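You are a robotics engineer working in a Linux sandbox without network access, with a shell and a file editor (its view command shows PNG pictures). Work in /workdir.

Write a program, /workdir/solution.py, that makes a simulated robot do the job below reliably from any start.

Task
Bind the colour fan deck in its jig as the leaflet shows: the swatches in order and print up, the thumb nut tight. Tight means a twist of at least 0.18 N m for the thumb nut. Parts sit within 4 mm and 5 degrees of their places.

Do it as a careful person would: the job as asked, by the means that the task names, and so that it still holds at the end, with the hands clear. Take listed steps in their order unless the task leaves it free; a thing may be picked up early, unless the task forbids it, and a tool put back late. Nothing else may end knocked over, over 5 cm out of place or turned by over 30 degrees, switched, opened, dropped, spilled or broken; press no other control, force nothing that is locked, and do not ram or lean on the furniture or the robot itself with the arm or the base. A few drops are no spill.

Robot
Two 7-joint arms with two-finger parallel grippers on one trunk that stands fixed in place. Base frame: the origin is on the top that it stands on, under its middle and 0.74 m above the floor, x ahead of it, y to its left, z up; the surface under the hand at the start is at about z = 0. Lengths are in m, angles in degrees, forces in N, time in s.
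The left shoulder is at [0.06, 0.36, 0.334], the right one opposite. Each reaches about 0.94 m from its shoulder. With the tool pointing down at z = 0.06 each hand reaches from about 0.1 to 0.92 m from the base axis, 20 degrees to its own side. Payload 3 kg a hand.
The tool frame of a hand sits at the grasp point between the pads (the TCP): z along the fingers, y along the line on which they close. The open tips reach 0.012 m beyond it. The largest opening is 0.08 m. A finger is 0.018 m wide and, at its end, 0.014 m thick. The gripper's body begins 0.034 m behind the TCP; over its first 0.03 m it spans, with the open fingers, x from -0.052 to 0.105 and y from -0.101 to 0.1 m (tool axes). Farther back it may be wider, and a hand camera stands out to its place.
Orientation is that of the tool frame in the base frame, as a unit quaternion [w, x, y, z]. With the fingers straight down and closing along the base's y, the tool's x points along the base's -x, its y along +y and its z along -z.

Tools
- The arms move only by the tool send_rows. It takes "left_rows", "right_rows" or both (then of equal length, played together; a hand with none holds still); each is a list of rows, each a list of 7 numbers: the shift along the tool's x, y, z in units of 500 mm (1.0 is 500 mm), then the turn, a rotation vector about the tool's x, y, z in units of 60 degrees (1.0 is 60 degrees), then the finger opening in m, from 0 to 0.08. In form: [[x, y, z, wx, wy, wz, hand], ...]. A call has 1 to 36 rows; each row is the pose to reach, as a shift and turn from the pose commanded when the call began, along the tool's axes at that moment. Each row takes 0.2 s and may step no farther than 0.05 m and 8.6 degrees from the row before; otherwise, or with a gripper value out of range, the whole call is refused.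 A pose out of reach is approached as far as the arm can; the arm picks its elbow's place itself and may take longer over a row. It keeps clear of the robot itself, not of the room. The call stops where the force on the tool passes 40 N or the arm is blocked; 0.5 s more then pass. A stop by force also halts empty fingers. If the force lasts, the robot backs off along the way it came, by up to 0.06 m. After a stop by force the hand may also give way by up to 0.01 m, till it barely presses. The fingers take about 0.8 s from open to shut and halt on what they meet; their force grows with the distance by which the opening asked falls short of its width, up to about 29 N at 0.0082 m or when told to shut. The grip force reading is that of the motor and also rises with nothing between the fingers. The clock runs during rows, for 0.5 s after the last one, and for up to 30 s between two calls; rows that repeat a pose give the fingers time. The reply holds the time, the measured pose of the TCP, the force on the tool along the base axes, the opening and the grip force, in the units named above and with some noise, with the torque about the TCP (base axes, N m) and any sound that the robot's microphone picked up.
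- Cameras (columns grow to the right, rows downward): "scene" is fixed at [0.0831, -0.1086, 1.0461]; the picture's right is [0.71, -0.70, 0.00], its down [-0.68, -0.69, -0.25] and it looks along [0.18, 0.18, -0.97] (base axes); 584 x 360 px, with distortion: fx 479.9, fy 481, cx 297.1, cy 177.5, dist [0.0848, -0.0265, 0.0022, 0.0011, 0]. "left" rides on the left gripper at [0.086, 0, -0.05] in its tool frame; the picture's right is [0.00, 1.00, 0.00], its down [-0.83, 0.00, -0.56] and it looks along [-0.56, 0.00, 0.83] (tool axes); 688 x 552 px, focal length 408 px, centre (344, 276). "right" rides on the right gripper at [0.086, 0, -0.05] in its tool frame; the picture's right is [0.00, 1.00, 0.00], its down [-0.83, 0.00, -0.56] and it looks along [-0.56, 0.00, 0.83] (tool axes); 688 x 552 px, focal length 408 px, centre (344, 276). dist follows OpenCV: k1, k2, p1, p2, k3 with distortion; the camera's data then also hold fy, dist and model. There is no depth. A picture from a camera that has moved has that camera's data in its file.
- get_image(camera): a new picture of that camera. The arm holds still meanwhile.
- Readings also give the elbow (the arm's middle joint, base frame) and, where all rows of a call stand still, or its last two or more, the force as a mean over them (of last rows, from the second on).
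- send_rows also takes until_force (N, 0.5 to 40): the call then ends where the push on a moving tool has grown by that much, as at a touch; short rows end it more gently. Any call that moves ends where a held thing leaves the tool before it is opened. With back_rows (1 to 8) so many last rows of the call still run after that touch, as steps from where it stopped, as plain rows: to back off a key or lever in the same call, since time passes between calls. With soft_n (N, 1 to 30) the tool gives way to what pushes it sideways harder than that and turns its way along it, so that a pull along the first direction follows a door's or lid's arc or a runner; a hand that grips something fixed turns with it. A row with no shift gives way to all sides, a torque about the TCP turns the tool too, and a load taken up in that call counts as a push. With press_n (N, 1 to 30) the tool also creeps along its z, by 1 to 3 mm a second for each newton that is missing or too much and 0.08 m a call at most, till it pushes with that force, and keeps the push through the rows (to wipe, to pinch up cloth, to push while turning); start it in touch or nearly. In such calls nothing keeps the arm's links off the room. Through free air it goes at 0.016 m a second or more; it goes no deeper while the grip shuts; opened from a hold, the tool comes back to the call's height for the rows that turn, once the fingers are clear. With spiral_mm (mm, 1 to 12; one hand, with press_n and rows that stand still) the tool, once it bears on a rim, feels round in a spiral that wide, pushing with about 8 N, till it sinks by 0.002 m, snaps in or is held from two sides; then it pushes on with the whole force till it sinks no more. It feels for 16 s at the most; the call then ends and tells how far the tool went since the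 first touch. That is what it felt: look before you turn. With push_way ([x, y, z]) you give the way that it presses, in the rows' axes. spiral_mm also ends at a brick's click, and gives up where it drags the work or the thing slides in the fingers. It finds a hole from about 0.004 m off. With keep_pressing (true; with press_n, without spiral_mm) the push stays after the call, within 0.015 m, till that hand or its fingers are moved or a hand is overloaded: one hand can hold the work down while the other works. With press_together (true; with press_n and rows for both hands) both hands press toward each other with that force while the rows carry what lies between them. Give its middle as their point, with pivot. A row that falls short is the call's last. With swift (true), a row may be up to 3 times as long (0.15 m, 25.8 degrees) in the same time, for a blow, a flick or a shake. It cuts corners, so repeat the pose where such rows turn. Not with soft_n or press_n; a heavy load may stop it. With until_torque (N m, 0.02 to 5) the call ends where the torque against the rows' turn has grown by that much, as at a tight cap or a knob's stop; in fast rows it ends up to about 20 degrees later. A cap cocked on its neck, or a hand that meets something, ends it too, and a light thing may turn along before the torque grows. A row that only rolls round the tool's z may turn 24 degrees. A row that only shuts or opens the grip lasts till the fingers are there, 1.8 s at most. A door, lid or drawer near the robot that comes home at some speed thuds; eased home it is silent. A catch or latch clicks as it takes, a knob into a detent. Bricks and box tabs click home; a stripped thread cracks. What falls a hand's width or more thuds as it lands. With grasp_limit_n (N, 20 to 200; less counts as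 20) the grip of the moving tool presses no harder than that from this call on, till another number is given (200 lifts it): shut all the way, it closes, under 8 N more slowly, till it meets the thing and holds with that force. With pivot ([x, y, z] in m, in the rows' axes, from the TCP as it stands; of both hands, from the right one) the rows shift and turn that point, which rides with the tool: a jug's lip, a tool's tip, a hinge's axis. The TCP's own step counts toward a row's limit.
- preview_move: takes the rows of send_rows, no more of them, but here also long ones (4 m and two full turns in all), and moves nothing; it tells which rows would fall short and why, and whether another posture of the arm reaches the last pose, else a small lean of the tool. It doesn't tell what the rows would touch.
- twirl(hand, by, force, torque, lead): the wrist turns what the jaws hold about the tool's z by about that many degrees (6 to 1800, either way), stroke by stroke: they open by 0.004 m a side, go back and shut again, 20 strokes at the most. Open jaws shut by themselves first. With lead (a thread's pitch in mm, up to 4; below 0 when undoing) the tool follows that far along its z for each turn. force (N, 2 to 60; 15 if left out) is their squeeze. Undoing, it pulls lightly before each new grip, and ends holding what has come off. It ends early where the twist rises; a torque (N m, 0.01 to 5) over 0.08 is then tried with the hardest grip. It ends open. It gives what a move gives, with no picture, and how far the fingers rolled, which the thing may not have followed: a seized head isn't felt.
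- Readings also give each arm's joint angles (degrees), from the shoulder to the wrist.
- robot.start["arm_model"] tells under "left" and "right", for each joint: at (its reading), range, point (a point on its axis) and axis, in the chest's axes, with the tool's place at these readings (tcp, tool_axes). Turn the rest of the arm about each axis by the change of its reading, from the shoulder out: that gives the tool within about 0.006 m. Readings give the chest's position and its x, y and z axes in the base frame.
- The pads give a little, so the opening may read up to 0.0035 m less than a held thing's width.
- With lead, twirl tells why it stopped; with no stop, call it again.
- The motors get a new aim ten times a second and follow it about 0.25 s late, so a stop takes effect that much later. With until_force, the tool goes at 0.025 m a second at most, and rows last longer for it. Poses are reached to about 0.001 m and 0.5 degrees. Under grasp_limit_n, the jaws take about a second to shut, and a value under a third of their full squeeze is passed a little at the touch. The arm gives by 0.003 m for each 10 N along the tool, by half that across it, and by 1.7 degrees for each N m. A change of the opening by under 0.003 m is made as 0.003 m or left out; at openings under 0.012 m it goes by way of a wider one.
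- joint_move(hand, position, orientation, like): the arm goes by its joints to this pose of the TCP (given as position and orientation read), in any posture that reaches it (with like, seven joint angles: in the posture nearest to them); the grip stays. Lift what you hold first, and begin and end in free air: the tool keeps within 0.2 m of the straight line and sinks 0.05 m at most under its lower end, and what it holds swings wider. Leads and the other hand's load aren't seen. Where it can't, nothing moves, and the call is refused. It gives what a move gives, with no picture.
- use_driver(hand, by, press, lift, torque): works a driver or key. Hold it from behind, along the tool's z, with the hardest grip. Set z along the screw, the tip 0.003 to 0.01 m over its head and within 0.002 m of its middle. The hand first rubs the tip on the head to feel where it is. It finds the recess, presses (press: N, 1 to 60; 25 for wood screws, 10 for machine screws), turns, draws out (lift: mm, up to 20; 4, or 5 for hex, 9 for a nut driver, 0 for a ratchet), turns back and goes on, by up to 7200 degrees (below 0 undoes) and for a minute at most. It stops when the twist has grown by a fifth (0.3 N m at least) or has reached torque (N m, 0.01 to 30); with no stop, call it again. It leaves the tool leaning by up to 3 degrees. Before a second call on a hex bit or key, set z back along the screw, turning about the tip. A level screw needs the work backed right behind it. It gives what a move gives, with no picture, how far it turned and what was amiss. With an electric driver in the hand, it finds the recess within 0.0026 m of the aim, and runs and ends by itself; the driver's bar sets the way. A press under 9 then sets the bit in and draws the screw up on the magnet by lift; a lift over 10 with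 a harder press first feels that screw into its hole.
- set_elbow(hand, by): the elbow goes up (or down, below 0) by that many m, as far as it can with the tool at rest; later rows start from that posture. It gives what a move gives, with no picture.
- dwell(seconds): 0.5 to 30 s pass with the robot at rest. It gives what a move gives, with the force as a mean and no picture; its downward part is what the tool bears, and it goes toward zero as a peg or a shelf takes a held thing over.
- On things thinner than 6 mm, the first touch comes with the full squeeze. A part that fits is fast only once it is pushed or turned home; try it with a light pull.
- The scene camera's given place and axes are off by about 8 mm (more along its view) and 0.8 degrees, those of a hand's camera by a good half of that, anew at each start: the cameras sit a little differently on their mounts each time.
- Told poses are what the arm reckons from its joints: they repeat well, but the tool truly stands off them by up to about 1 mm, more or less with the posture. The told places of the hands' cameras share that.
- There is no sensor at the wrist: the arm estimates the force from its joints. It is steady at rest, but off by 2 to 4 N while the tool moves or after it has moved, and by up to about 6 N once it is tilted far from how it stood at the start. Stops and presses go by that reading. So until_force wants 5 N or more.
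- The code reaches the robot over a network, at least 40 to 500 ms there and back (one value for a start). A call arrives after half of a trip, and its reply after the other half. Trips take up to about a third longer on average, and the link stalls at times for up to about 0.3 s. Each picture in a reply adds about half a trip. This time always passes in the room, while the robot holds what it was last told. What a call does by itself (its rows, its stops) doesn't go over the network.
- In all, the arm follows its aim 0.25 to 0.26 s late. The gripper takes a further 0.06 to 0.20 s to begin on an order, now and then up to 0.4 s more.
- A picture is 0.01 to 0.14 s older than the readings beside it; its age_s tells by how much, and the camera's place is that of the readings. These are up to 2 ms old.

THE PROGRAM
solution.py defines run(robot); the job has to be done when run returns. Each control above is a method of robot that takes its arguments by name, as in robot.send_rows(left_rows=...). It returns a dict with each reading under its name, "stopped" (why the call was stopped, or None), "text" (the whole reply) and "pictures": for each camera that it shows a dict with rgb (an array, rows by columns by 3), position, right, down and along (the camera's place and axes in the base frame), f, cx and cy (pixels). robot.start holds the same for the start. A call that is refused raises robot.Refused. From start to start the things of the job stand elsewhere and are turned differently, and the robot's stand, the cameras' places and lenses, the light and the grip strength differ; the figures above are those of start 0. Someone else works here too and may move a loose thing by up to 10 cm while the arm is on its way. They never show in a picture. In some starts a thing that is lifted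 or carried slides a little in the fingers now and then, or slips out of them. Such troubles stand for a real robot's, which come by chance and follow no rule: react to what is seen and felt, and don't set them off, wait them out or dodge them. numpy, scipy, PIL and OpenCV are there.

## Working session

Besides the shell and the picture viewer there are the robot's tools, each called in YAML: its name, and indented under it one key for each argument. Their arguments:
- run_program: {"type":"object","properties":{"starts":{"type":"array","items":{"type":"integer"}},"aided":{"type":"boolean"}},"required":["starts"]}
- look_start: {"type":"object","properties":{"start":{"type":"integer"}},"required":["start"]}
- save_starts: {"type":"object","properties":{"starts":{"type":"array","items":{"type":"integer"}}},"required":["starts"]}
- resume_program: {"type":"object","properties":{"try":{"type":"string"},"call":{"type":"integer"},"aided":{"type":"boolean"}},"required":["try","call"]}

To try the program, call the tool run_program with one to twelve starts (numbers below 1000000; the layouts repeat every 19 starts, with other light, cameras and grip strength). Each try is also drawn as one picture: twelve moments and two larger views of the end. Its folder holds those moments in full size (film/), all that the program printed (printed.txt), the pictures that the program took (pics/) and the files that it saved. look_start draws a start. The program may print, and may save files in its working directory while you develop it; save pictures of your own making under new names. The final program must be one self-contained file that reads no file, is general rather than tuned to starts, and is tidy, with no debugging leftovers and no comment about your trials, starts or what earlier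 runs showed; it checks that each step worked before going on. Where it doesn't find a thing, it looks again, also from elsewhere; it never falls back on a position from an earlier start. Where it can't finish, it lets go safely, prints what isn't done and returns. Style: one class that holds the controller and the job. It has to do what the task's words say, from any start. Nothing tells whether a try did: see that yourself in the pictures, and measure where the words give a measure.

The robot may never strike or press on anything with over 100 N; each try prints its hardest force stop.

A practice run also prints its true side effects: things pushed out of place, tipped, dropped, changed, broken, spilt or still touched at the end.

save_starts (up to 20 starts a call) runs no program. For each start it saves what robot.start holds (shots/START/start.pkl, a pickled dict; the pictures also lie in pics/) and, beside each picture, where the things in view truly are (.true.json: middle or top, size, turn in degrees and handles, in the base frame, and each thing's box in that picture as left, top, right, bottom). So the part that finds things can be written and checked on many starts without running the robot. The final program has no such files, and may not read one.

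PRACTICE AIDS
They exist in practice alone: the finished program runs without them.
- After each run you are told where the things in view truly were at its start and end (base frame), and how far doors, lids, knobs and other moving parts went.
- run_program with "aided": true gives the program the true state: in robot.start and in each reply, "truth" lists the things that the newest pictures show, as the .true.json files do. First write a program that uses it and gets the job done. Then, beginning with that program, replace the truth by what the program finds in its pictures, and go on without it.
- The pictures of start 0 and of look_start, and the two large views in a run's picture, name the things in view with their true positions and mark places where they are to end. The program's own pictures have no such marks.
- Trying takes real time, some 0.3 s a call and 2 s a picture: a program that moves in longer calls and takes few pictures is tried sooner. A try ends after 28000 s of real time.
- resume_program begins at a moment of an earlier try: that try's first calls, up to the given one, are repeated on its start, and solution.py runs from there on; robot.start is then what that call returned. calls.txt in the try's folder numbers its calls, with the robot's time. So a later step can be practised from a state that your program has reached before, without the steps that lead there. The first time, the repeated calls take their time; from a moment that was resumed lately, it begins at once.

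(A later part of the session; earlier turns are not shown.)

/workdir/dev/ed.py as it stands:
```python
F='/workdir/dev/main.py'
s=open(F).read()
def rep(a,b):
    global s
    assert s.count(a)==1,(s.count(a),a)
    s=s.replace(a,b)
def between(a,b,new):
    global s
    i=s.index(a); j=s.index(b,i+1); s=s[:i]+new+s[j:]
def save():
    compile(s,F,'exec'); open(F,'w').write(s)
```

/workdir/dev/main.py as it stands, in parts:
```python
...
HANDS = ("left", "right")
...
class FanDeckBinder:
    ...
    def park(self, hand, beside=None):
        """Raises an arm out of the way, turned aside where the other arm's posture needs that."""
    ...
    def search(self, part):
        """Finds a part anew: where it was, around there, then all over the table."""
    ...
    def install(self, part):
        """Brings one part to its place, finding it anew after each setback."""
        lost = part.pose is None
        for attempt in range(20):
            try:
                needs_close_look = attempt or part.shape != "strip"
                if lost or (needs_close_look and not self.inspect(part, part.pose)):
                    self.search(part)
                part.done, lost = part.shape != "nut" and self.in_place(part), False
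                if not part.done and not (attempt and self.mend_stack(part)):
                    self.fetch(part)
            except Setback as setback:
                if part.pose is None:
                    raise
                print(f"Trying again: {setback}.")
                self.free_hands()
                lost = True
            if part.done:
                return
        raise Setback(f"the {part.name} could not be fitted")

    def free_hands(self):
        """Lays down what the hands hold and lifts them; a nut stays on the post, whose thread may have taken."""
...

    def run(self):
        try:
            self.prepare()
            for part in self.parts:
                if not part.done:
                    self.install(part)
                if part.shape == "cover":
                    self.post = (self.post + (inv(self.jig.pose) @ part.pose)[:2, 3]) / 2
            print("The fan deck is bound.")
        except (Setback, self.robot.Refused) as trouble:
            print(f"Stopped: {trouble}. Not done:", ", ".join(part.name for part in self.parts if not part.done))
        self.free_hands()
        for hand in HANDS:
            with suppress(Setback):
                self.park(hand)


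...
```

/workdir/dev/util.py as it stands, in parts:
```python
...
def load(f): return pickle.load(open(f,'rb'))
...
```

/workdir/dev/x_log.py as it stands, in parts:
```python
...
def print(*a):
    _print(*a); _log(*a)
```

run_program:
  starts: [58,60,61,62,63,65,66,71,72,73]
  aided: true

```text
start 58: the program ran to its end; ended at 1071 s after 601 calls; force stops 0; side effects: none; picture: runs/041_start58/film.png
truly, at the start (base frame, m): back cover middle [0.132, -0.098, 0.031], turned -120.0 degrees; purple swatch middle [0.373, 0.059, 0.016], turned -90.0 degrees; blue swatch middle [0.214, -0.32, 0.016], turned -91.0 degrees; teal swatch middle [0.212, 0.133, 0.016], turned 90.0 degrees; green swatch middle [0.374, -0.323, 0.016], turned -91.0 degrees; yellow swatch middle [0.214, -0.017, 0.016], turned -90.0 degrees; orange swatch middle [0.372, 0.134, 0.016], turned -90.0 degrees; red swatch middle [0.213, -0.395, 0.016], turned 89.0 degrees; pink swatch middle [0.213, 0.058, 0.016], turned -90.0 degrees; front cover middle [0.376, -0.248, 0.016], turned -91.0 degrees; spacer collar middle [0.113, -0.024, 0.005], turned -31.0 degrees; thumb nut middle [0.483, -0.401, 0.007], turned 16.0 degrees; leaflet middle [0.566, -0.118, 0.133], turned -91.0 degrees; ribbed drying board middle [0.294, -0.321, 0.007], turned -91.0 degrees; orange tester pot middle [0.354, -0.491, 0.026], turned -120.0 degrees; sign arch middle [0.429, -0.57, 0.048], turned -90.0 degrees
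truly, at the end (base frame, m): back cover middle [0.286, -0.13, 0.048], turned -90.0 degrees; purple swatch middle [0.286, -0.13, 0.024], turned -89.0 degrees; blue swatch middle [0.287, -0.13, 0.028], turned -89.0 degrees; teal swatch middle [0.287, -0.13, 0.032], turned -89.0 degrees; green swatch middle [0.286, -0.13, 0.036], turned -89.0 degrees; yellow swatch middle [0.286, -0.13, 0.04], turned -89.0 degrees; orange swatch middle [0.286, -0.13, 0.044], turned -89.0 degrees; red swatch middle [0.287, -0.13, 0.048], turned -89.0 degrees; pink swatch middle [0.287, -0.13, 0.052], turned -89.0 degrees; front cover middle [0.287, -0.13, 0.056], turned -89.0 degrees; spacer collar middle [0.239, -0.131, 0.062], turned 131.0 degrees; thumb nut middle [0.238, -0.131, 0.073], turned 31.0 degrees
Trying again: the red swatch sits askew in the fingers.
Trying again: the spacer collar is no longer where it was.
Trying again: the thumb nut is no longer where it was.
Trying again: the right arm has no room to turn the thumb nut.
The fan deck is bound.

start 60: the program ran to its end; ended at 882 s after 459 calls; force stops 0; side effects: none; picture: runs/041_start60/film.png
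truly, at the start (base frame, m): back cover middle [0.414, -0.187, 0.035], turned 92.0 degrees; purple swatch middle [0.336, 0.077, 0.016], turned -99.0 degrees; blue swatch middle [0.287, -0.316, 0.016], turned -90.0 degrees; teal swatch middle [0.189, 0.175, 0.016], turned 81.0 degrees; green swatch middle [0.447, -0.315, 0.016], turned -90.0 degrees; yellow swatch middle [0.167, 0.027, 0.016], turned -99.0 degrees; orange swatch middle [0.347, 0.151, 0.016], turned -99.0 degrees; red swatch middle [0.288, -0.391, 0.016], turned 90.0 degrees; pink swatch middle [0.178, 0.101, 0.016], turned -99.0 degrees; front cover middle [0.447, -0.24, 0.016], turned -90.0 degrees; spacer collar middle [0.466, -0.045, 0.005], turned -99.0 degrees; thumb nut middle [0.448, -0.39, 0.012], turned 90.0 degrees; leaflet middle [0.623, -0.095, 0.133], turned -90.0 degrees; ribbed drying board middle [0.367, -0.315, 0.007], turned -90.0 degrees; orange tester pot middle [0.404, -0.491, 0.026], turned -120.0 degrees; sign arch middle [0.479, -0.57, 0.048], turned -90.0 degrees
truly, at the end (base frame, m): back cover middle [0.334, -0.13, 0.048], turned -90.0 degrees; purple swatch middle [0.334, -0.13, 0.024], turned -89.0 degrees; blue swatch middle [0.334, -0.13, 0.028], turned -89.0 degrees; teal swatch middle [0.334, -0.13, 0.032], turned -89.0 degrees; green swatch middle [0.334, -0.13, 0.036], turned -89.0 degrees; yellow swatch middle [0.334, -0.13, 0.04], turned -89.0 degrees; orange swatch middle [0.334, -0.13, 0.044], turned -89.0 degrees; red swatch middle [0.334, -0.13, 0.048], turned -89.0 degrees; pink swatch middle [0.334, -0.13, 0.052], turned -89.0 degrees; front cover middle [0.334, -0.13, 0.056], turned -89.0 degrees; spacer collar middle [0.286, -0.13, 0.062],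 turned -119.0 degrees; thumb nut middle [0.287, -0.131, 0.073], turned -106.0 degrees
The fan deck is bound.

start 61: the program ran to its end; ended at 941 s after 437 calls; force stops 0; side effects: none; picture: runs/041_start61/film.png
truly, at the start (base frame, m): back cover middle [0.305, 0.037, 0.043], turned 107.0 degrees; purple swatch middle [0.375, 0.161, 0.016], turned -90.0 degrees; blue swatch middle [0.263, -0.228, 0.016], turned -91.0 degrees; teal swatch middle [0.215, 0.236, 0.016], turned 90.0 degrees; green swatch middle [0.423, -0.23, 0.016], turned -91.0 degrees; yellow swatch middle [0.215, 0.086, 0.016], turned -90.0 degrees; orange swatch middle [0.375, 0.236, 0.016], turned -90.0 degrees; red swatch middle [0.261, -0.303, 0.016], turned 89.0 degrees; pink swatch middle [0.215, 0.161, 0.016], turned -90.0 degrees; front cover middle [0.424, -0.155, 0.016], turned -91.0 degrees; spacer collar middle [0.454, 0.344, 0.005], turned 0.0 degrees; thumb nut middle [0.544, -0.266, 0.007], turned -44.0 degrees; leaflet middle [0.618, -0.01, 0.133], turned -89.0 degrees; ribbed drying board middle [0.295, 0.161, 0.007], turned -90.0 degrees; sign arch middle [0.479, -0.47, 0.048], turned -90.0 degrees; orange tester pot middle [0.404, -0.391, 0.026], turned -120.0 degrees
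truly, at the end (base frame, m): back cover middle [0.335, -0.031, 0.048], turned -90.0 degrees; purple swatch middle [0.335, -0.03, 0.024], turned -90.0 degrees; blue swatch middle [0.335, -0.031, 0.028], turned -90.0 degrees; teal swatch middle [0.335, -0.03, 0.032], turned -89.0 degrees; green swatch middle [0.335, -0.03, 0.036], turned -89.0 degrees; yellow swatch middle [0.335, -0.03, 0.04], turned -90.0 degrees; orange swatch middle [0.335, -0.03, 0.044], turned -90.0 degrees; red swatch middle [0.335, -0.031, 0.048], turned -90.0 degrees; pink swatch middle [0.335, -0.03, 0.052], turned -90.0 degrees; front cover middle [0.335, -0.03, 0.056], turned -89.0 degrees; spacer collar middle [0.288, -0.031, 0.062], turned 148.0 degrees; thumb nut middle [0.287, -0.031, 0.073], turned -152.0 degrees
The fan deck is bound.

start 62: the program ran to its end; ended at 978 s after 440 calls; force stops 0; side effects: none; picture: runs/041_start62/film.png
truly, at the start (base frame, m): back cover middle [0.199, -0.147, 0.035], turned 98.0 degrees; purple swatch middle [0.302, 0.059, 0.016], turned -94.0 degrees; blue swatch middle [0.264, -0.328, 0.016], turned -86.0 degrees; teal swatch middle [0.148, 0.145, 0.016], turned 86.0 degrees; green swatch middle [0.424, -0.317, 0.016], turned -86.0 degrees; yellow swatch middle [0.137, -0.004, 0.016], turned -94.0 degrees; orange swatch middle [0.307, 0.134, 0.016], turned -94.0 degrees; red swatch middle [0.269, -0.403, 0.016], turned 94.0 degrees; pink swatch middle [0.142, 0.071, 0.016], turned -94.0 degrees; front cover middle [0.418, -0.242, 0.016], turned -86.0 degrees; spacer collar middle [0.5, 0.004, 0.005], turned 96.0 degrees; thumb nut middle [0.418, -0.03, 0.007], turned -98.0 degrees; leaflet middle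 [0.633, -0.195, 0.133], turned -88.0 degrees; sign arch middle [0.479, -0.57, 0.048], turned -90.0 degrees; orange tester pot middle [0.404, -0.491, 0.026], turned -120.0 degrees; ribbed drying board middle [0.344, -0.322, 0.007], turned -86.0 degrees
truly, at the end (base frame, m): back cover middle [0.334, -0.13, 0.048], turned -90.0 degrees; purple swatch middle [0.335, -0.13, 0.024], turned -90.0 degrees; blue swatch middle [0.334, -0.131, 0.028], turned -90.0 degrees; teal swatch middle [0.334, -0.13, 0.032], turned -89.0 degrees; green swatch middle [0.334, -0.13, 0.036], turned -90.0 degrees; yellow swatch middle [0.334, -0.13, 0.04], turned -90.0 degrees; orange swatch middle [0.334, -0.13, 0.044], turned -89.0 degrees; red swatch middle [0.333, -0.13, 0.048], turned -90.0 degrees; pink swatch middle [0.333, -0.13, 0.052], turned -89.0 degrees; front cover middle [0.333, -0.13, 0.056], turned -90.0 degrees; spacer collar middle [0.286, -0.13, 0.062], turned 96.0 degrees; thumb nut middle [0.287, -0.13, 0.073], turned -148.0 degrees
The fan deck is bound.

start 63: the program ran to its end; ended at 1002 s after 503 calls; force stops 1, the hardest at 45 N; side effects: none; picture: runs/041_start63/film.png
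truly, at the start (base frame, m): back cover middle [0.243, -0.081, 0.045], turned -81.0 degrees; purple swatch middle [0.403, 0.278, 0.016], turned -72.0 degrees; blue swatch middle [0.273, -0.17, 0.016], turned -90.0 degrees; teal swatch middle [0.227, 0.299, 0.016], turned 108.0 degrees; green swatch middle [0.433, -0.17, 0.016], turned -90.0 degrees; yellow swatch middle [0.275, 0.156, 0.016], turned -72.0 degrees; orange swatch middle [0.379, 0.349, 0.016], turned -72.0 degrees; red swatch middle [0.273, -0.245, 0.016], turned 90.0 degrees; pink swatch middle [0.251, 0.228, 0.016], turned -72.0 degrees; front cover middle [0.433, -0.095, 0.016], turned -90.0 degrees; spacer collar middle [0.512, 0.0, 0.005], turned 147.0 degrees; leaflet middle [0.639, 0.02, 0.133], turned -90.0 degrees; ribbed drying board middle [0.327, 0.253, 0.007], turned -72.0 degrees; ribbed drying board middle [0.353, -0.17, 0.007], turned -90.0 degrees
truly, at the end (base frame, m): back cover middle [0.336, 0.02, 0.048], turned -91.0 degrees; purple swatch middle [0.336, 0.02, 0.024], turned -91.0 degrees; blue swatch middle [0.336, 0.021, 0.028], turned -91.0 degrees; teal swatch middle [0.336, 0.02, 0.032], turned -91.0 degrees; green swatch middle [0.336, 0.02, 0.036], turned -91.0 degrees; yellow swatch middle [0.336, 0.02, 0.04], turned -90.0 degrees; orange swatch middle [0.336, 0.02, 0.044], turned -90.0 degrees; red swatch middle [0.336, 0.021, 0.048], turned -91.0 degrees; pink swatch middle [0.335, 0.02, 0.052], turned -91.0 degrees; front cover middle [0.336, 0.02, 0.056], turned -91.0 degrees; spacer collar middle [0.289, 0.021, 0.062], turned 155.0 degrees; thumb nut middle [0.288, 0.021, 0.073], turned -15.0 degrees
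Trying again: the teal swatch is not between the fingers.
The fan deck is bound.

start 65: the program ran to its end; ended at 846 s after 459 calls; force stops 0; side effects: none; picture: runs/041_start65/film.png
truly, at the start (base frame, m): back cover middle [0.368, 0.019, 0.042], turned -91.0 degrees; purple swatch middle [0.41, 0.29, 0.016], turned -94.0 degrees; blue swatch middle [0.248, -0.12, 0.016], turned -85.0 degrees; teal swatch middle [0.256, 0.376, 0.016], turned 86.0 degrees; green swatch middle [0.407, -0.105, 0.016], turned -85.0 degrees; yellow swatch middle [0.245, 0.227, 0.016], turned -94.0 degrees; orange swatch middle [0.416, 0.365, 0.016], turned -94.0 degrees; red swatch middle [0.255, -0.195, 0.016], turned 95.0 degrees; pink swatch middle [0.251, 0.302, 0.016], turned -94.0 degrees; front cover middle [0.401, -0.031, 0.016], turned -85.0 degrees; thumb nut middle [0.142, 0.155, 0.007], turned 49.0 degrees; leaflet middle [0.589, 0.07, 0.133], turned -90.0 degrees; ribbed drying board middle [0.328, -0.113, 0.007], turned -85.0 degrees; ribbed drying board middle [0.33, 0.296, 0.007], turned -94.0 degrees; orange tester pot middle [0.354, -0.291, 0.026], turned -120.0 degrees
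truly, at the end (base frame, m): back cover middle [0.285, 0.07, 0.048], turned -90.0 degrees; purple swatch middle [0.285, 0.07, 0.024], turned -90.0 degrees; blue swatch middle [0.285, 0.07, 0.028], turned -90.0 degrees; teal swatch middle [0.285, 0.07, 0.032], turned -90.0 degrees; green swatch middle [0.285, 0.07, 0.036], turned -89.0 degrees; yellow swatch middle [0.284, 0.07, 0.04], turned -89.0 degrees; orange swatch middle [0.285, 0.07, 0.044], turned -89.0 degrees; red swatch middle [0.284, 0.07, 0.048], turned -90.0 degrees; pink swatch middle [0.285, 0.07, 0.052], turned -89.0 degrees; front cover middle [0.284, 0.07, 0.056], turned -90.0 degrees; spacer collar middle [0.237, 0.069, 0.062], turned -10.0 degrees; thumb nut middle [0.237, 0.07, 0.073], turned -106.0 degrees
The fan deck is bound.

start 66: the program ran to its end; ended at 841 s after 470 calls; force stops 0; side effects: none; picture: runs/041_start66/film.png
truly, at the start (base frame, m): back cover middle [0.178, -0.243, 0.039], turned -47.0 degrees; purple swatch middle [0.459, 0.082, 0.016], turned -96.0 degrees; blue swatch middle [0.254, -0.322, 0.016], turned -90.0 degrees; teal swatch middle [0.307, 0.173, 0.016], turned 84.0 degrees; green swatch middle [0.414, -0.323, 0.016], turned -90.0 degrees; yellow swatch middle [0.292, 0.024, 0.016], turned -96.0 degrees; orange swatch middle [0.466, 0.157, 0.016], turned -96.0 degrees; red swatch middle [0.254, -0.397, 0.016], turned 90.0 degrees; pink swatch middle [0.3, 0.098, 0.016], turned -96.0 degrees; front cover middle [0.415, -0.248, 0.016], turned -90.0 degrees; thumb nut middle [0.346, -0.192, 0.007], turned -120.0 degrees; leaflet middle [0.639, -0.13, 0.133], turned -90.0 degrees; ribbed drying board middle [0.334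, -0.323, 0.007], turned -90.0 degrees; orange tester pot middle [0.404, -0.491, 0.026], turned -120.0 degrees; sign arch middle [0.479, -0.57, 0.048], turned -90.0 degrees; green tester pot middle [0.322, -0.491, 0.026], turned -105.0 degrees
truly, at the end (base frame, m): back cover middle [0.335, -0.13, 0.048], turned -90.0 degrees; purple swatch middle [0.335, -0.13, 0.024], turned -90.0 degrees; blue swatch middle [0.335, -0.13, 0.028], turned -90.0 degrees; teal swatch middle [0.334, -0.13, 0.032], turned -89.0 degrees; green swatch middle [0.334, -0.13, 0.036], turned -89.0 degrees; yellow swatch middle [0.334, -0.13, 0.04], turned -89.0 degrees; orange swatch middle [0.335, -0.13, 0.044], turned -89.0 degrees; red swatch middle [0.335, -0.131, 0.048], turned -90.0 degrees; pink swatch middle [0.335, -0.13, 0.052], turned -89.0 degrees; front cover middle [0.335, -0.13, 0.056], turned -89.0 degrees; spacer collar middle [0.287, -0.13, 0.062], turned -138.0 degrees; thumb nut middle [0.287, -0.13, 0.073], turned 116.0 degrees
The fan deck is bound.

start 71: the program ran to its end; ended at 828 s after 449 calls; force stops 0; side effects: none; picture: runs/041_start71/film.png
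truly, at the start (base frame, m): back cover middle [0.121, 0.118, 0.031], turned 23.0 degrees; purple swatch middle [0.389, 0.17, 0.016], turned -97.0 degrees; blue swatch middle [0.241, -0.222, 0.016], turned -91.0 degrees; teal swatch middle [0.24, 0.265, 0.016], turned 83.0 degrees; green swatch middle [0.401, -0.225, 0.016], turned -91.0 degrees; yellow swatch middle [0.22, 0.117, 0.016], turned -97.0 degrees; orange swatch middle [0.398, 0.245, 0.016], turned -97.0 degrees; red swatch middle [0.24, -0.297, 0.016], turned 89.0 degrees; pink swatch middle [0.23, 0.191, 0.016], turned -97.0 degrees; front cover middle [0.403, -0.151, 0.016], turned -91.0 degrees; spacer collar middle [0.399, 0.022, 0.005], turned -17.0 degrees; thumb nut middle [0.475, -0.034, 0.007], turned -64.0 degrees; leaflet middle [0.636, 0.008, 0.133], turned -93.0 degrees; ribbed drying board middle [0.321, -0.224, 0.007], turned -91.0 degrees; ribbed drying board middle [0.309, 0.181, 0.007], turned -97.0 degrees; orange tester pot middle [0.404, -0.391, 0.026], turned -120.0 degrees
truly, at the end (base frame, m): back cover middle [0.334, -0.03, 0.048], turned -91.0 degrees; purple swatch middle [0.334, -0.03, 0.024], turned -91.0 degrees; blue swatch middle [0.334, -0.03, 0.028], turned -91.0 degrees; teal swatch middle [0.334, -0.029, 0.032], turned -91.0 degrees; green swatch middle [0.334, -0.029, 0.036], turned -91.0 degrees; yellow swatch middle [0.334, -0.029, 0.04], turned -91.0 degrees; orange swatch middle [0.335, -0.029, 0.044], turned -91.0 degrees; red swatch middle [0.334, -0.029, 0.048], turned -91.0 degrees; pink swatch middle [0.334, -0.029, 0.052], turned -91.0 degrees; front cover middle [0.334, -0.029, 0.056], turned -91.0 degrees; spacer collar middle [0.286, -0.029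, 0.062], turned -84.0 degrees; thumb nut middle [0.287, -0.029, 0.073], turned 102.0 degrees
The fan deck is bound.

start 72: the program ran to its end; ended at 1051 s after 567 calls; force stops 0; side effects: none; picture: runs/041_start72/film.png
truly, at the start (base frame, m): back cover middle [0.365, 0.124, 0.045], turned -134.0 degrees; purple swatch middle [0.351, 0.218, 0.016], turned -90.0 degrees; blue swatch middle [0.146, -0.138, 0.016], turned -100.0 degrees; teal swatch middle [0.191, 0.293, 0.016], turned 90.0 degrees; green swatch middle [0.303, -0.165, 0.016], turned -100.0 degrees; yellow swatch middle [0.19, 0.143, 0.016], turned -90.0 degrees; orange swatch middle [0.351, 0.293, 0.016], turned -90.0 degrees; red swatch middle [0.133, -0.212, 0.016], turned 80.0 degrees; pink swatch middle [0.191, 0.218, 0.016], turned -90.0 degrees; front cover middle [0.316, -0.091, 0.016], turned -100.0 degrees; spacer collar middle [0.468, 0.324, 0.005], turned 43.0 degrees; thumb nut middle [0.422, -0.255, 0.007], turned -56.0 degrees; leaflet middle [0.634, 0.118, 0.133], turned -86.0 degrees
truly, at the end (base frame, m): back cover middle [0.334, 0.02, 0.048], turned -91.0 degrees; purple swatch middle [0.335, 0.02, 0.024], turned -91.0 degrees; blue swatch middle [0.334, 0.02, 0.028], turned -91.0 degrees; teal swatch middle [0.335, 0.02, 0.032], turned -91.0 degrees; green swatch middle [0.334, 0.02, 0.036], turned -91.0 degrees; yellow swatch middle [0.334, 0.02, 0.04], turned -90.0 degrees; orange swatch middle [0.335, 0.021, 0.044], turned -90.0 degrees; red swatch middle [0.335, 0.02, 0.048], turned -91.0 degrees; pink swatch middle [0.335, 0.02, 0.052], turned -91.0 degrees; front cover middle [0.334, 0.021, 0.056], turned -91.0 degrees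; spacer collar middle [0.287, 0.021, 0.062], turned -170.0 degrees; thumb nut middle [0.287, 0.021, 0.073], turned 6.0 degrees
Trying again: the teal swatch sits askew in the fingers.
The fan deck is bound.

start 73: the program ran to its end; ended at 1221 s after 617 calls; force stops 0; side effects: none; picture: runs/041_start73/film.png
truly, at the start (base frame, m): back cover middle [0.265, -0.236, 0.044], turned -131.0 degrees; purple swatch middle [0.444, 0.106, 0.016], turned -82.0 degrees; blue swatch middle [0.239, -0.325, 0.016], turned -90.0 degrees; teal swatch middle [0.276, 0.16, 0.016], turned 98.0 degrees; green swatch middle [0.399, -0.325, 0.016], turned -90.0 degrees; yellow swatch middle [0.296, 0.011, 0.016], turned -82.0 degrees; orange swatch middle [0.435, 0.181, 0.016], turned -82.0 degrees; red swatch middle [0.239, -0.4, 0.016], turned 90.0 degrees; pink swatch middle [0.286, 0.085, 0.016], turned -82.0 degrees; front cover middle [0.398, -0.25, 0.016], turned -90.0 degrees; spacer collar middle [0.479, -0.137, 0.005], turned -133.0 degrees; thumb nut middle [0.399, -0.4, 0.012], turned 90.0 degrees; leaflet middle [0.637, -0.123, 0.133], turned -88.0 degrees; ribbed drying board middle [0.365, 0.096, 0.007], turned -82.0 degrees; ribbed drying board middle [0.319, -0.325, 0.007], turned -90.0 degrees; orange tester pot middle [0.404, -0.491, 0.026], turned -120.0 degrees
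truly, at the end (base frame, m): back cover middle [0.336, -0.13, 0.048], turned -91.0 degrees; purple swatch middle [0.336, -0.13, 0.024], turned -91.0 degrees; blue swatch middle [0.335, -0.129, 0.028], turned -91.0 degrees; teal swatch middle [0.336, -0.129, 0.032], turned -91.0 degrees; green swatch middle [0.336, -0.129, 0.036], turned -91.0 degrees; yellow swatch middle [0.336, -0.129, 0.04], turned -91.0 degrees; orange swatch middle [0.335, -0.129, 0.044], turned -91.0 degrees; red swatch middle [0.336, -0.129, 0.048], turned -91.0 degrees; pink swatch middle [0.336, -0.129, 0.052], turned -91.0 degrees; front cover middle [0.336, -0.129, 0.056], turned -91.0 degrees; spacer collar middle [0.289, -0.128, 0.062], turned 62.0 degrees; thumb nut middle [0.288, -0.129, 0.073], turned -159.0 degrees
Trying again: the purple swatch is not between the fingers.
Trying again: the blue swatch is not between the fingers.
Trying again: the thumb nut is not between the fingers.
The fan deck is bound.
```

```bash
cd /workdir/dev; cp main.py main_v5.py
cat > nuts.py <<'E'
import re,os,pickle,sys
for run in [r for r in sorted(os.listdir('../runs')) if r[:3]==sys.argv[1]]:
    txt=open(f'../runs/{run}/log.txt').read()
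    L=txt[txt.find('== install thumb nut'):].split('\n'); out=[]; tot=0; ys=[]
    i0=next((i for i,l in enumerate(L) if ' twirl ' in l),None)
    if i0 is None: continue
    i0=max(i for i,l in enumerate(L[:i0]) if re.search(r'#\d+ look',l))
    for l in L[i0:]:
        m=re.search(r'#(\d+) look',l)
        if m: ys.append(pickle.load(open(f'../runs/{run}/v{int(m[1]):04d}.pkl','rb'))[2]['thumb nut']['yaw'])
        m=re.search(r'rolled: ([\d.-]+)',l)
        if m: tot+=float(m[1]); out.append('%d%s'%(float(m[1]),'!' if 'stopped' in l else ''))
    print(run,'true',2160+(ys[0]-ys[-1]+180)%360-180,'rolled',tot,' '.join(out[:14]))
E
python3 nuts.py 041; grep -n -B14 -A8 "passed its limit" ../runs/041_start63/log.txt | cut -c1-230; for s in 58 72; do echo; grep -B22 -m1 "SETBACK.*askew" ../runs/041_start$s/log.txt | cut -c1-170; done
```

```text
041_start58 true 2191.0 rolled 2189.0 141! 1080 966! 0! 2!
041_start60 true 2196.0 rolled 2374.0 1080 990 30 270! 2! 2!
041_start61 true 2188.0 rolled 2228.0 950 900 30 345! 1! 2!
041_start62 true 2191.0 rolled 2196.0 1080 1010 30 73! 1! 2!
041_start63 true 2201.0 rolled 2783.0 1080 970 30 390! 30 240 2! 41!
041_start65 true 2198.0 rolled 2208.0 970 900 30 305! 1! 2!
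041_start66 true 2193.0 rolled 2205.0 1080 1000 30 91! 2! 2!
041_start71 true 2187.0 rolled 2188.0 960 900 30 294! 2! 2!
041_start72 true 2181.0 rolled 2260.0 990 900 30 279! 1! 60
041_start73 true 2196.0 rolled 2212.0 1080 1000 30 99! 2! 1!
851-   #410 642s send_ l  at [511.7   0.1 117.5] F [1.1, -2.1, -0.3] op 0.0274 g 0  
852-   #411 look left
853-  fit spacer collar v[411] [510.4 0.6 10.2 | 0.0 0.1 0.1] share 1.00 moved 1.4 mm 0.0 deg vs truth [-1.6  0.6  0.7]
854-   #412 647s send_ l {'until_force': 8} at [506.7   0.6  35.1] F [-0.7, -3.6, 0.8] op 0.0274 g 0  
855-   #413 look left
856-  fit spacer collar v[413] [509.5 0.4 10.3 | -0.0 -0.1 0.1] share 1.00 moved 0.9 mm 0.2 deg vs truth [-2.5  0.4  0.8]
857-  fit spacer collar v[411, 413] [510.8 0.5 9.5 | -0.0 -0.2 0.0] share 1.00 moved 0.8 mm 0.3 deg vs truth [-1.2  0.5 -0. ]
858-   #414 648s send_ l  at [508.7   0.6  29.5] F [0.4, -1.3, 1.7] op 0.0274 g 0  
859-   #415 650s send_ l {'until_force': 8} at [510.9   0.1  15.1] F [3.0, -2.6, 0.6] op 0.0274 g 0  
860-   #416 look left
861-  fit spacer collar v[416] [510.2 0.6 9.9 | -0.0 -0.5 0.1] share 0.97 moved 0.7 mm 0.3 deg vs truth [-1.7  0.6  0.4]
862-  fit spacer collar v[411, 413, 416] [510.6 0.6 9.7 | -0.0 -0.5 0.0] share 0.97 moved 0.2 mm 0.3 deg vs truth [-1.3  0.6  0.2]
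863-   #417 652s send_ l  at [510.8   0.2  15.1] F [3.3, -2.1, 0.8] op 0.0174 g 27  
864- - lift left call 417
865:   #418 653s send_ l  at [510.7   0.6  15.5] F [3.3, -2.1, 0.4] op 0.0168 g 27 STOP stopped in row 2 (left hand): the force on the tool passed its limit at 45 N (the readings are from after the  
866-   #419 655s send_ l  at [510.1   0.7 117.1] F [2.4, -2.6, -1.4] op 0.0168 g 27  
867- - bring_over left call 419
868-   #420 657s joint l  at [287.4  20.6 117.5] F [0.8, -1.0, 0.1] op 0.0168 g 27  
869-   #422 658s send_ l  at [287.9  20.2 117.6] F [0.5, -1.6, 0.5] op 0.0168 g 27  
870- - lower left call 422
871-   #423 look left
872-  fit spacer collar v[423] [288.2 20.3 112.2 | -0.3 0.4 -0.1] share 0.96 moved 1.2 mm 0.5 deg vs truth [-1.8  0.3  1.7]
873-  in hand [0.1 0.2 5.5 | -180.0 -10.1 179.9]

  fit red swatch v[323] [257.3 -395.1 18.2 | 178.6 0.5 0.3] share 0.93 moved 3.2 mm 0.7 deg vs truth [-3.1  1.1 -0.3]
  fit red swatch v[318, 320, 323] [260.4 -395.6 17.5 | 178.7 -0.2 0.0] share 0.77 moved 0.1 mm 0.3 deg vs truth [-0.1  0.5 -0.4]
   #324 497s send_ l  at [ 233.9 -394.8   23. ] F [1.3, -1.3, 2.2] op 0.0391 g 35  
 - lift left call 324
   #325 498s send_ l  at [ 232.8 -394.9   41.9] F [0.7, -1.6, -1.7] op 0.0391 g 36  
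   #326 499s send_ l  at [ 232.6 -395.   117.4] F [2.3, -2.1, 1.3] op 0.0393 g 35  
 - bring_over left call 326
   #327 502s send_ l  at [ 295.2 -246.7  116.3] F [1.2, -2.4, 1.1] op 0.0393 g 35  
   #328 504s joint l  at [ 377.6 -246.7  219.8] F [-1.2, -0.5, 2.0] op 0.0393 g 35  
   #329 507s joint l  at [ 263.1 -130.6  117. ] F [1.0, -2.0, 0.9] op 0.0393 g 35  
   #331 508s send_ l  at [ 263.1 -130.6  117. ] F [1.1, -2.1, 1.1] op 0.0393 g 35  
 - lower left call 331
   #332 look left
  fit red swatch v[332] [236.5 -130.1 111.8 | -0.4 0.0 0.1] share 0.00 moved 0.0 mm 0.0 deg vs truth [ 2.  -0.5  8.8]
  fit red swatch v[332] [231.4 -132.2 118.1 | 0.1 21.8 -0.0] share 0.15 moved 8.4 mm 21.8 deg vs truth [-7.3 -2.1 -2.4]
  fit red swatch v[332] [238.2 -130.7 121.7 | 0.9 22.8 4.7] share 0.84 moved 4.8 mm 11.6 deg vs truth [-0.8  0.1  0.5]
  fit red swatch v[332] [238.2 -130.1 106.4 | -0.5 -12.0 0.1] share 0.00 moved 0.0 mm 0.0 deg vs truth [ 3.  -0.5 13.3]
  fit red swatch v[332] [242.7 -127.2 123.2 | -1.3 24.6 3.4] share 0.81 moved 6.8 mm 3.9 deg vs truth [3.1 2.  0.6]
  fit red swatch v[332] [240.9 -130.1 101.5 | -0.6 -24.0 0.1] share 0.00 moved 0.0 mm 0.0 deg vs truth [ 3.1 -0.5 17.9]
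  fit red swatch v[332] [234.3 -128.2 128.4 | -11.8 41.0 -1.2] share 0.34 moved 5.7 mm 10.9 deg vs truth [-13.9  -5.3  -5.3]
  fit red swatch v[332] [246.1 -130.1 96.0 | -0.7 -40.0 0.2] share 0.00 moved 0.0 mm 0.0 deg vs truth [ 1.7 -0.6 24. ]
  in hand [24.8 -0.3 -4.7 | 178.9 -22.8 -175.7]
SETBACK in lower the red swatch sits askew in the fingers

   #174 look right
  fit teal swatch v[174] [237.8 293.4 17.9 | 179.8 -0.3 -0.0] share 0.98 moved 0.5 mm 0.1 deg vs truth [-0.7  0.6  0.1]
  fit teal swatch v[169, 171, 174] [237.8 293.3 17.8 | 179.8 -0.3 -0.2] share 0.96 moved 0.3 mm 0.1 deg vs truth [-0.7  0.5  0. ]
   #175 265s send_ r  at [204.4 293.1  24. ] F [-1.0, 1.3, 0.9] op 0.0393 g 20  
 - lift right call 175
   #176 267s send_ r  at [204.4 292.3  43.3] F [0.3, 1.2, -1.9] op 0.0393 g 20  
   #177 269s send_ r  at [204.5 292.5 117.1] F [-1.2, -0.2, -0.5] op 0.0394 g 20  
 - bring_over right call 177
   #178 271s send_ r  at [262.6 205.3 117. ] F [-1.1, 0.0, -1.3] op 0.0394 g 20  
   #179 275s joint r  at [287.3  90.9 124. ] F [0.3, -0.5, 0.5] op 0.0394 g 20  
   #180 277s joint r  at [321.5  20.7 117.9] F [-0.7, 0.5, -0.3] op 0.0394 g 20  
   #182 278s send_ r  at [321.1  20.4 117.6] F [0.1, 0.2, 0.1] op 0.0394 g 21  
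 - lower right call 182
   #183 look right
  fit teal swatch v[183] [287.7 20.3 112.0 | -0.2 0.1 -0.1] share 0.00 moved 0.0 mm 0.0 deg vs truth [ 5.2 -0.9 11.9]
  fit teal swatch v[183] [287.7 20.3 112.0 | -0.2 0.1 -0.1] share 0.00 moved 0.0 mm 0.0 deg vs truth [ 5.2 -0.9 11.9]
  fit teal swatch v[183] [289.4 27.1 120.9 | -8.6 10.9 1.2] share 0.16 moved 7.4 mm 8.9 deg vs truth [ 5.2 -0.7 11.9]
  fit teal swatch v[183] [289.7 20.3 105.2 | -0.3 -11.9 -0.1] share 0.00 moved 0.0 mm 0.0 deg vs truth [ 6.5 -0.9 15. ]
  fit teal swatch v[183] [288.3 20.3 126.1 | -0.2 24.1 -0.2] share 0.00 moved 0.0 mm 0.0 deg vs truth [ 0.8 -0.9  6.9]
  fit teal swatch v[183] [293.0 20.4 98.9 | -0.3 -23.9 -0.0] share 0.00 moved 0.0 mm 0.0 deg vs truth [ 7.2 -0.9 18.3]
  fit teal swatch v[183] [294.8 20.4 136.6 | 0.4 45.1 2.9] share 0.86 moved 3.5 mm 5.8 deg vs truth [-3.1 -0.3  3.6]
  in hand [22.6 -0.0 -23.2 | 179.7 -55.2 -177.3]
SETBACK in lower the teal swatch sits askew in the fingers
```

```bash
cd /workdir/dev; python3 - <<'E'
from ed import *
rep('''        except (Setback, self.robot.Refused) as trouble:
            print(f"Stopped: {trouble}. Not done:", ", ".join(part.name for part in self.parts if not part.done))
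        self.free_hands()
        for hand in HANDS:
            with suppress(Setback):
                self.park(hand)
''','''        except Exception as trouble:
            print(f"Stopped: {trouble}. Not done:", ", ".join(part.name for part in self.parts if not part.done))
        with suppress(Setback, self.robot.Refused):
            self.free_hands()
        for hand in HANDS:
            with suppress(Setback, self.robot.Refused):
                self.park(hand)
''')
rep('''            except Setback as setback:
                if part.pose is None:''','''            except (Setback, self.robot.Refused) as setback:
                if part.pose is None:''')
rep('''    def run(self):
        try:''','''    def run(self):
        """Does the job; whatever happens, it ends with the hands empty and clear."""
        try:''')
save()
E
python3 - <<'E'
import json,cv2,numpy as np
ims=[]
for s in range(19):
    im=cv2.imread(f'/workdir/shots/{s}/pics/000_scene.png'); T=json.load(open(f'/workdir/shots/{s}/pics/000_scene.true.json'))
    T=T if isinstance(T,list) else next(v for v in T.values() if isinstance(v,list))
    L=[t for t in T if t['name']=='leaflet']
    if not L: ims.append(np.zeros((330,390,3),np.uint8)); continue
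    key=[k for k in L[0] if 'box' in k][0]
    l,t,r,b=map(int,min(L,key=lambda t:t[key][0])[key])
    ims.append(cv2.putText(cv2.resize(im[max(t,0):b,max(l,0):r],(390,330),interpolation=cv2.INTER_CUBIC),str(s),(5,25),0,0.8,(0,0,255),2))
ims.append(ims[0]*0)
cv2.imwrite('/tmp/a.png',np.vstack([np.hstack(ims[i:i+5]) for i in range(0,20,5)]))
E
```

```text
(no output)
```

View /tmp/a.png

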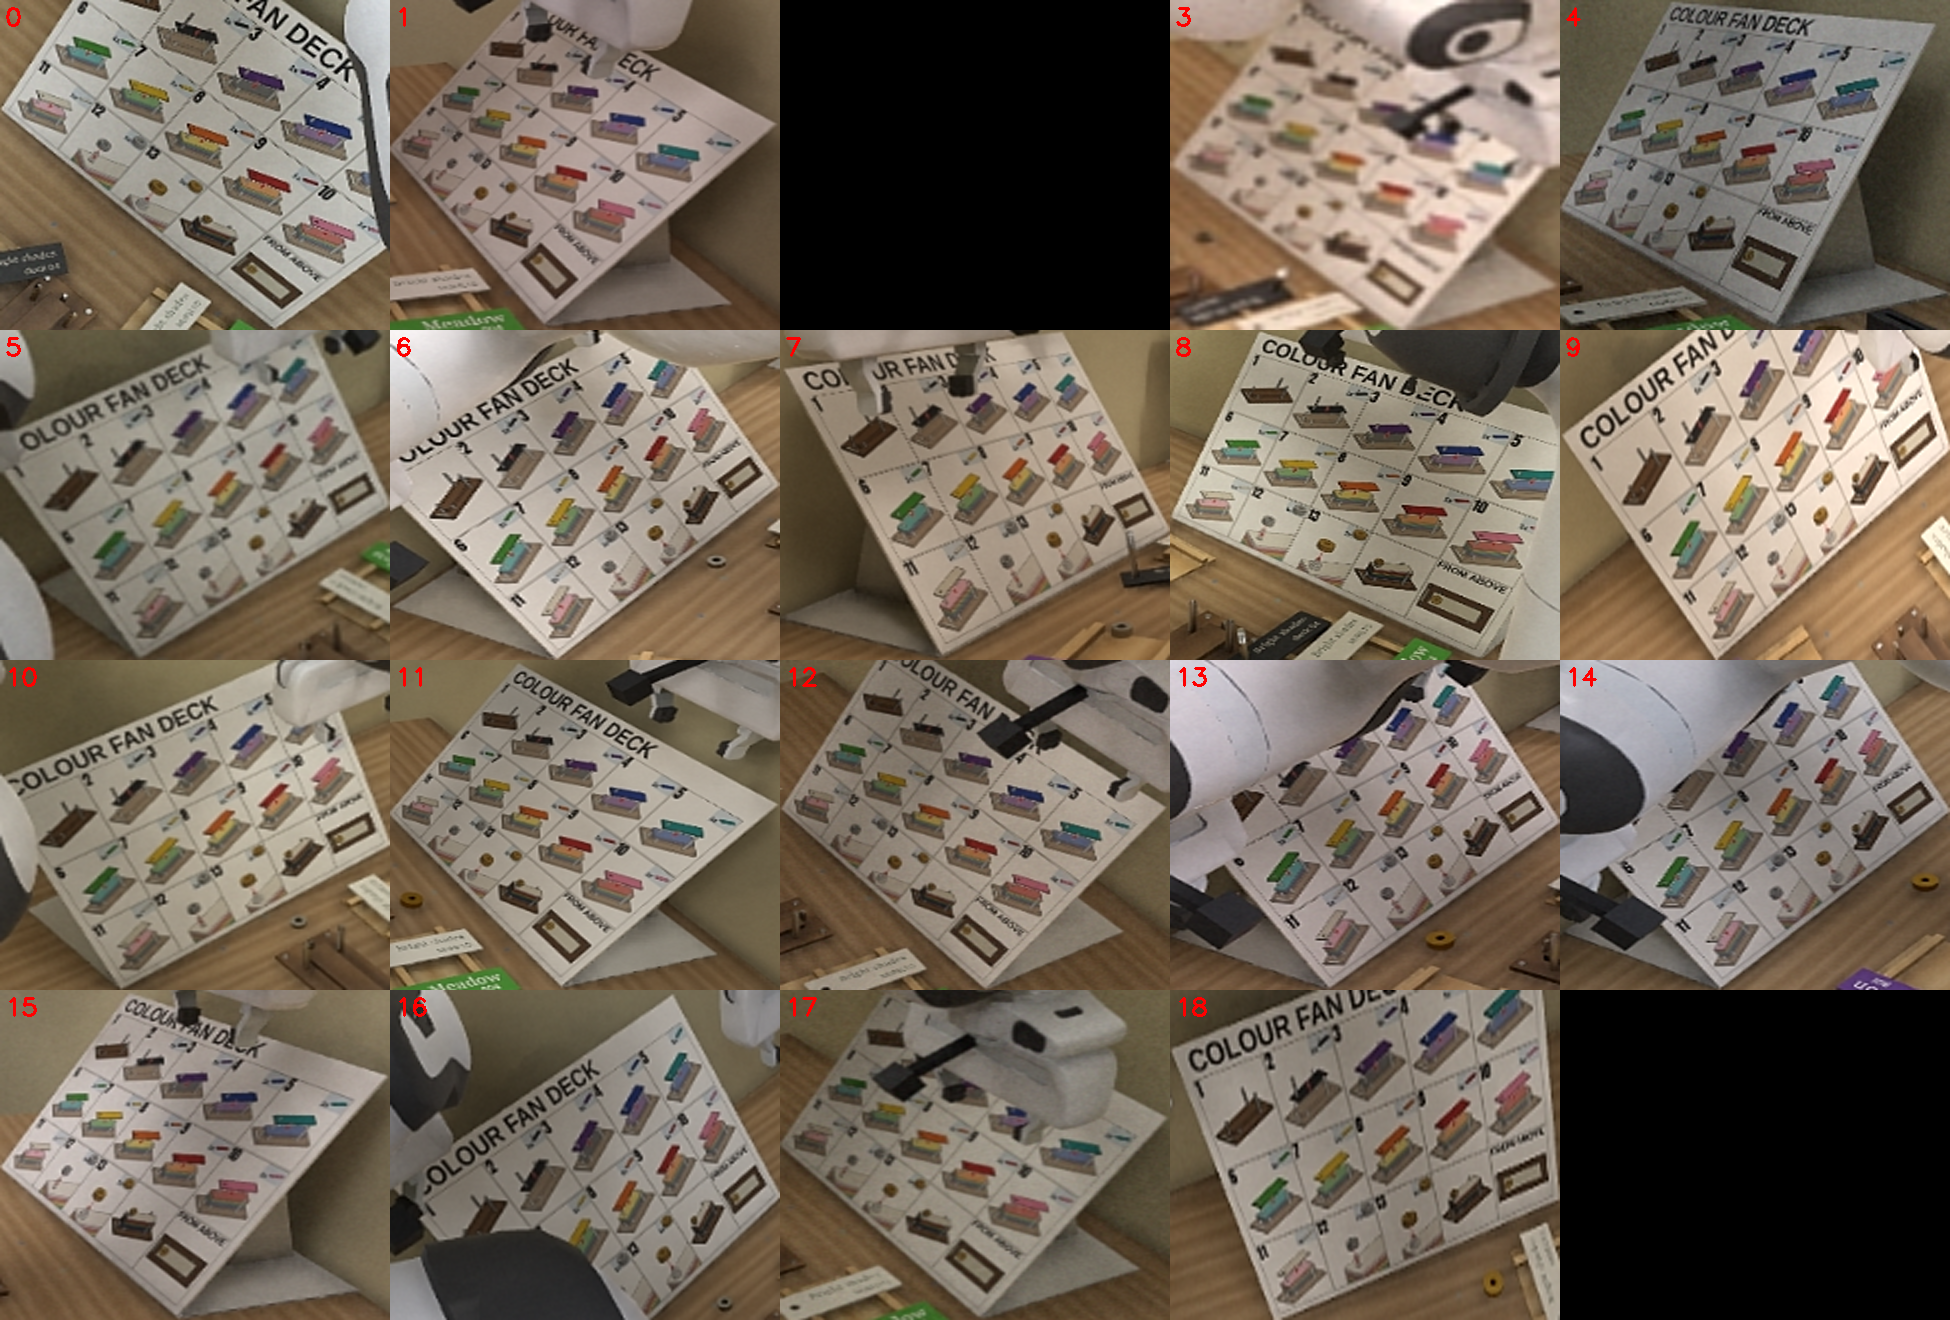

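```bash
cd /workdir; cp dev/main.py solution.py; cp dev/main.py dev/main_v6.py; python3 -c "import ast;ast.parse(open('solution.py').read())"; tail -26 solution.py
```

```text
                    self.put_aside(hand)
            if self.opening[hand] == 0:
                self.let_go(hand)
            self.rise(hand)

    def run(self):
        """Does the job; whatever happens, it ends with the hands empty and clear."""
        try:
            self.prepare()
            for part in self.parts:
                if not part.done:
                    self.install(part)
                if part.shape == "cover":
                    self.post = (self.post + (inv(self.jig.pose) @ part.pose)[:2, 3]) / 2
            print("The fan deck is bound.")
        except Exception as trouble:
            print(f"Stopped: {trouble}. Not done:", ", ".join(part.name for part in self.parts if not part.done))
        with suppress(Setback, self.robot.Refused):
            self.free_hands()
        for hand in HANDS:
            with suppress(Setback, self.robot.Refused):
                self.park(hand)


def run(robot):
    FanDeckBinder(robot).run()
```

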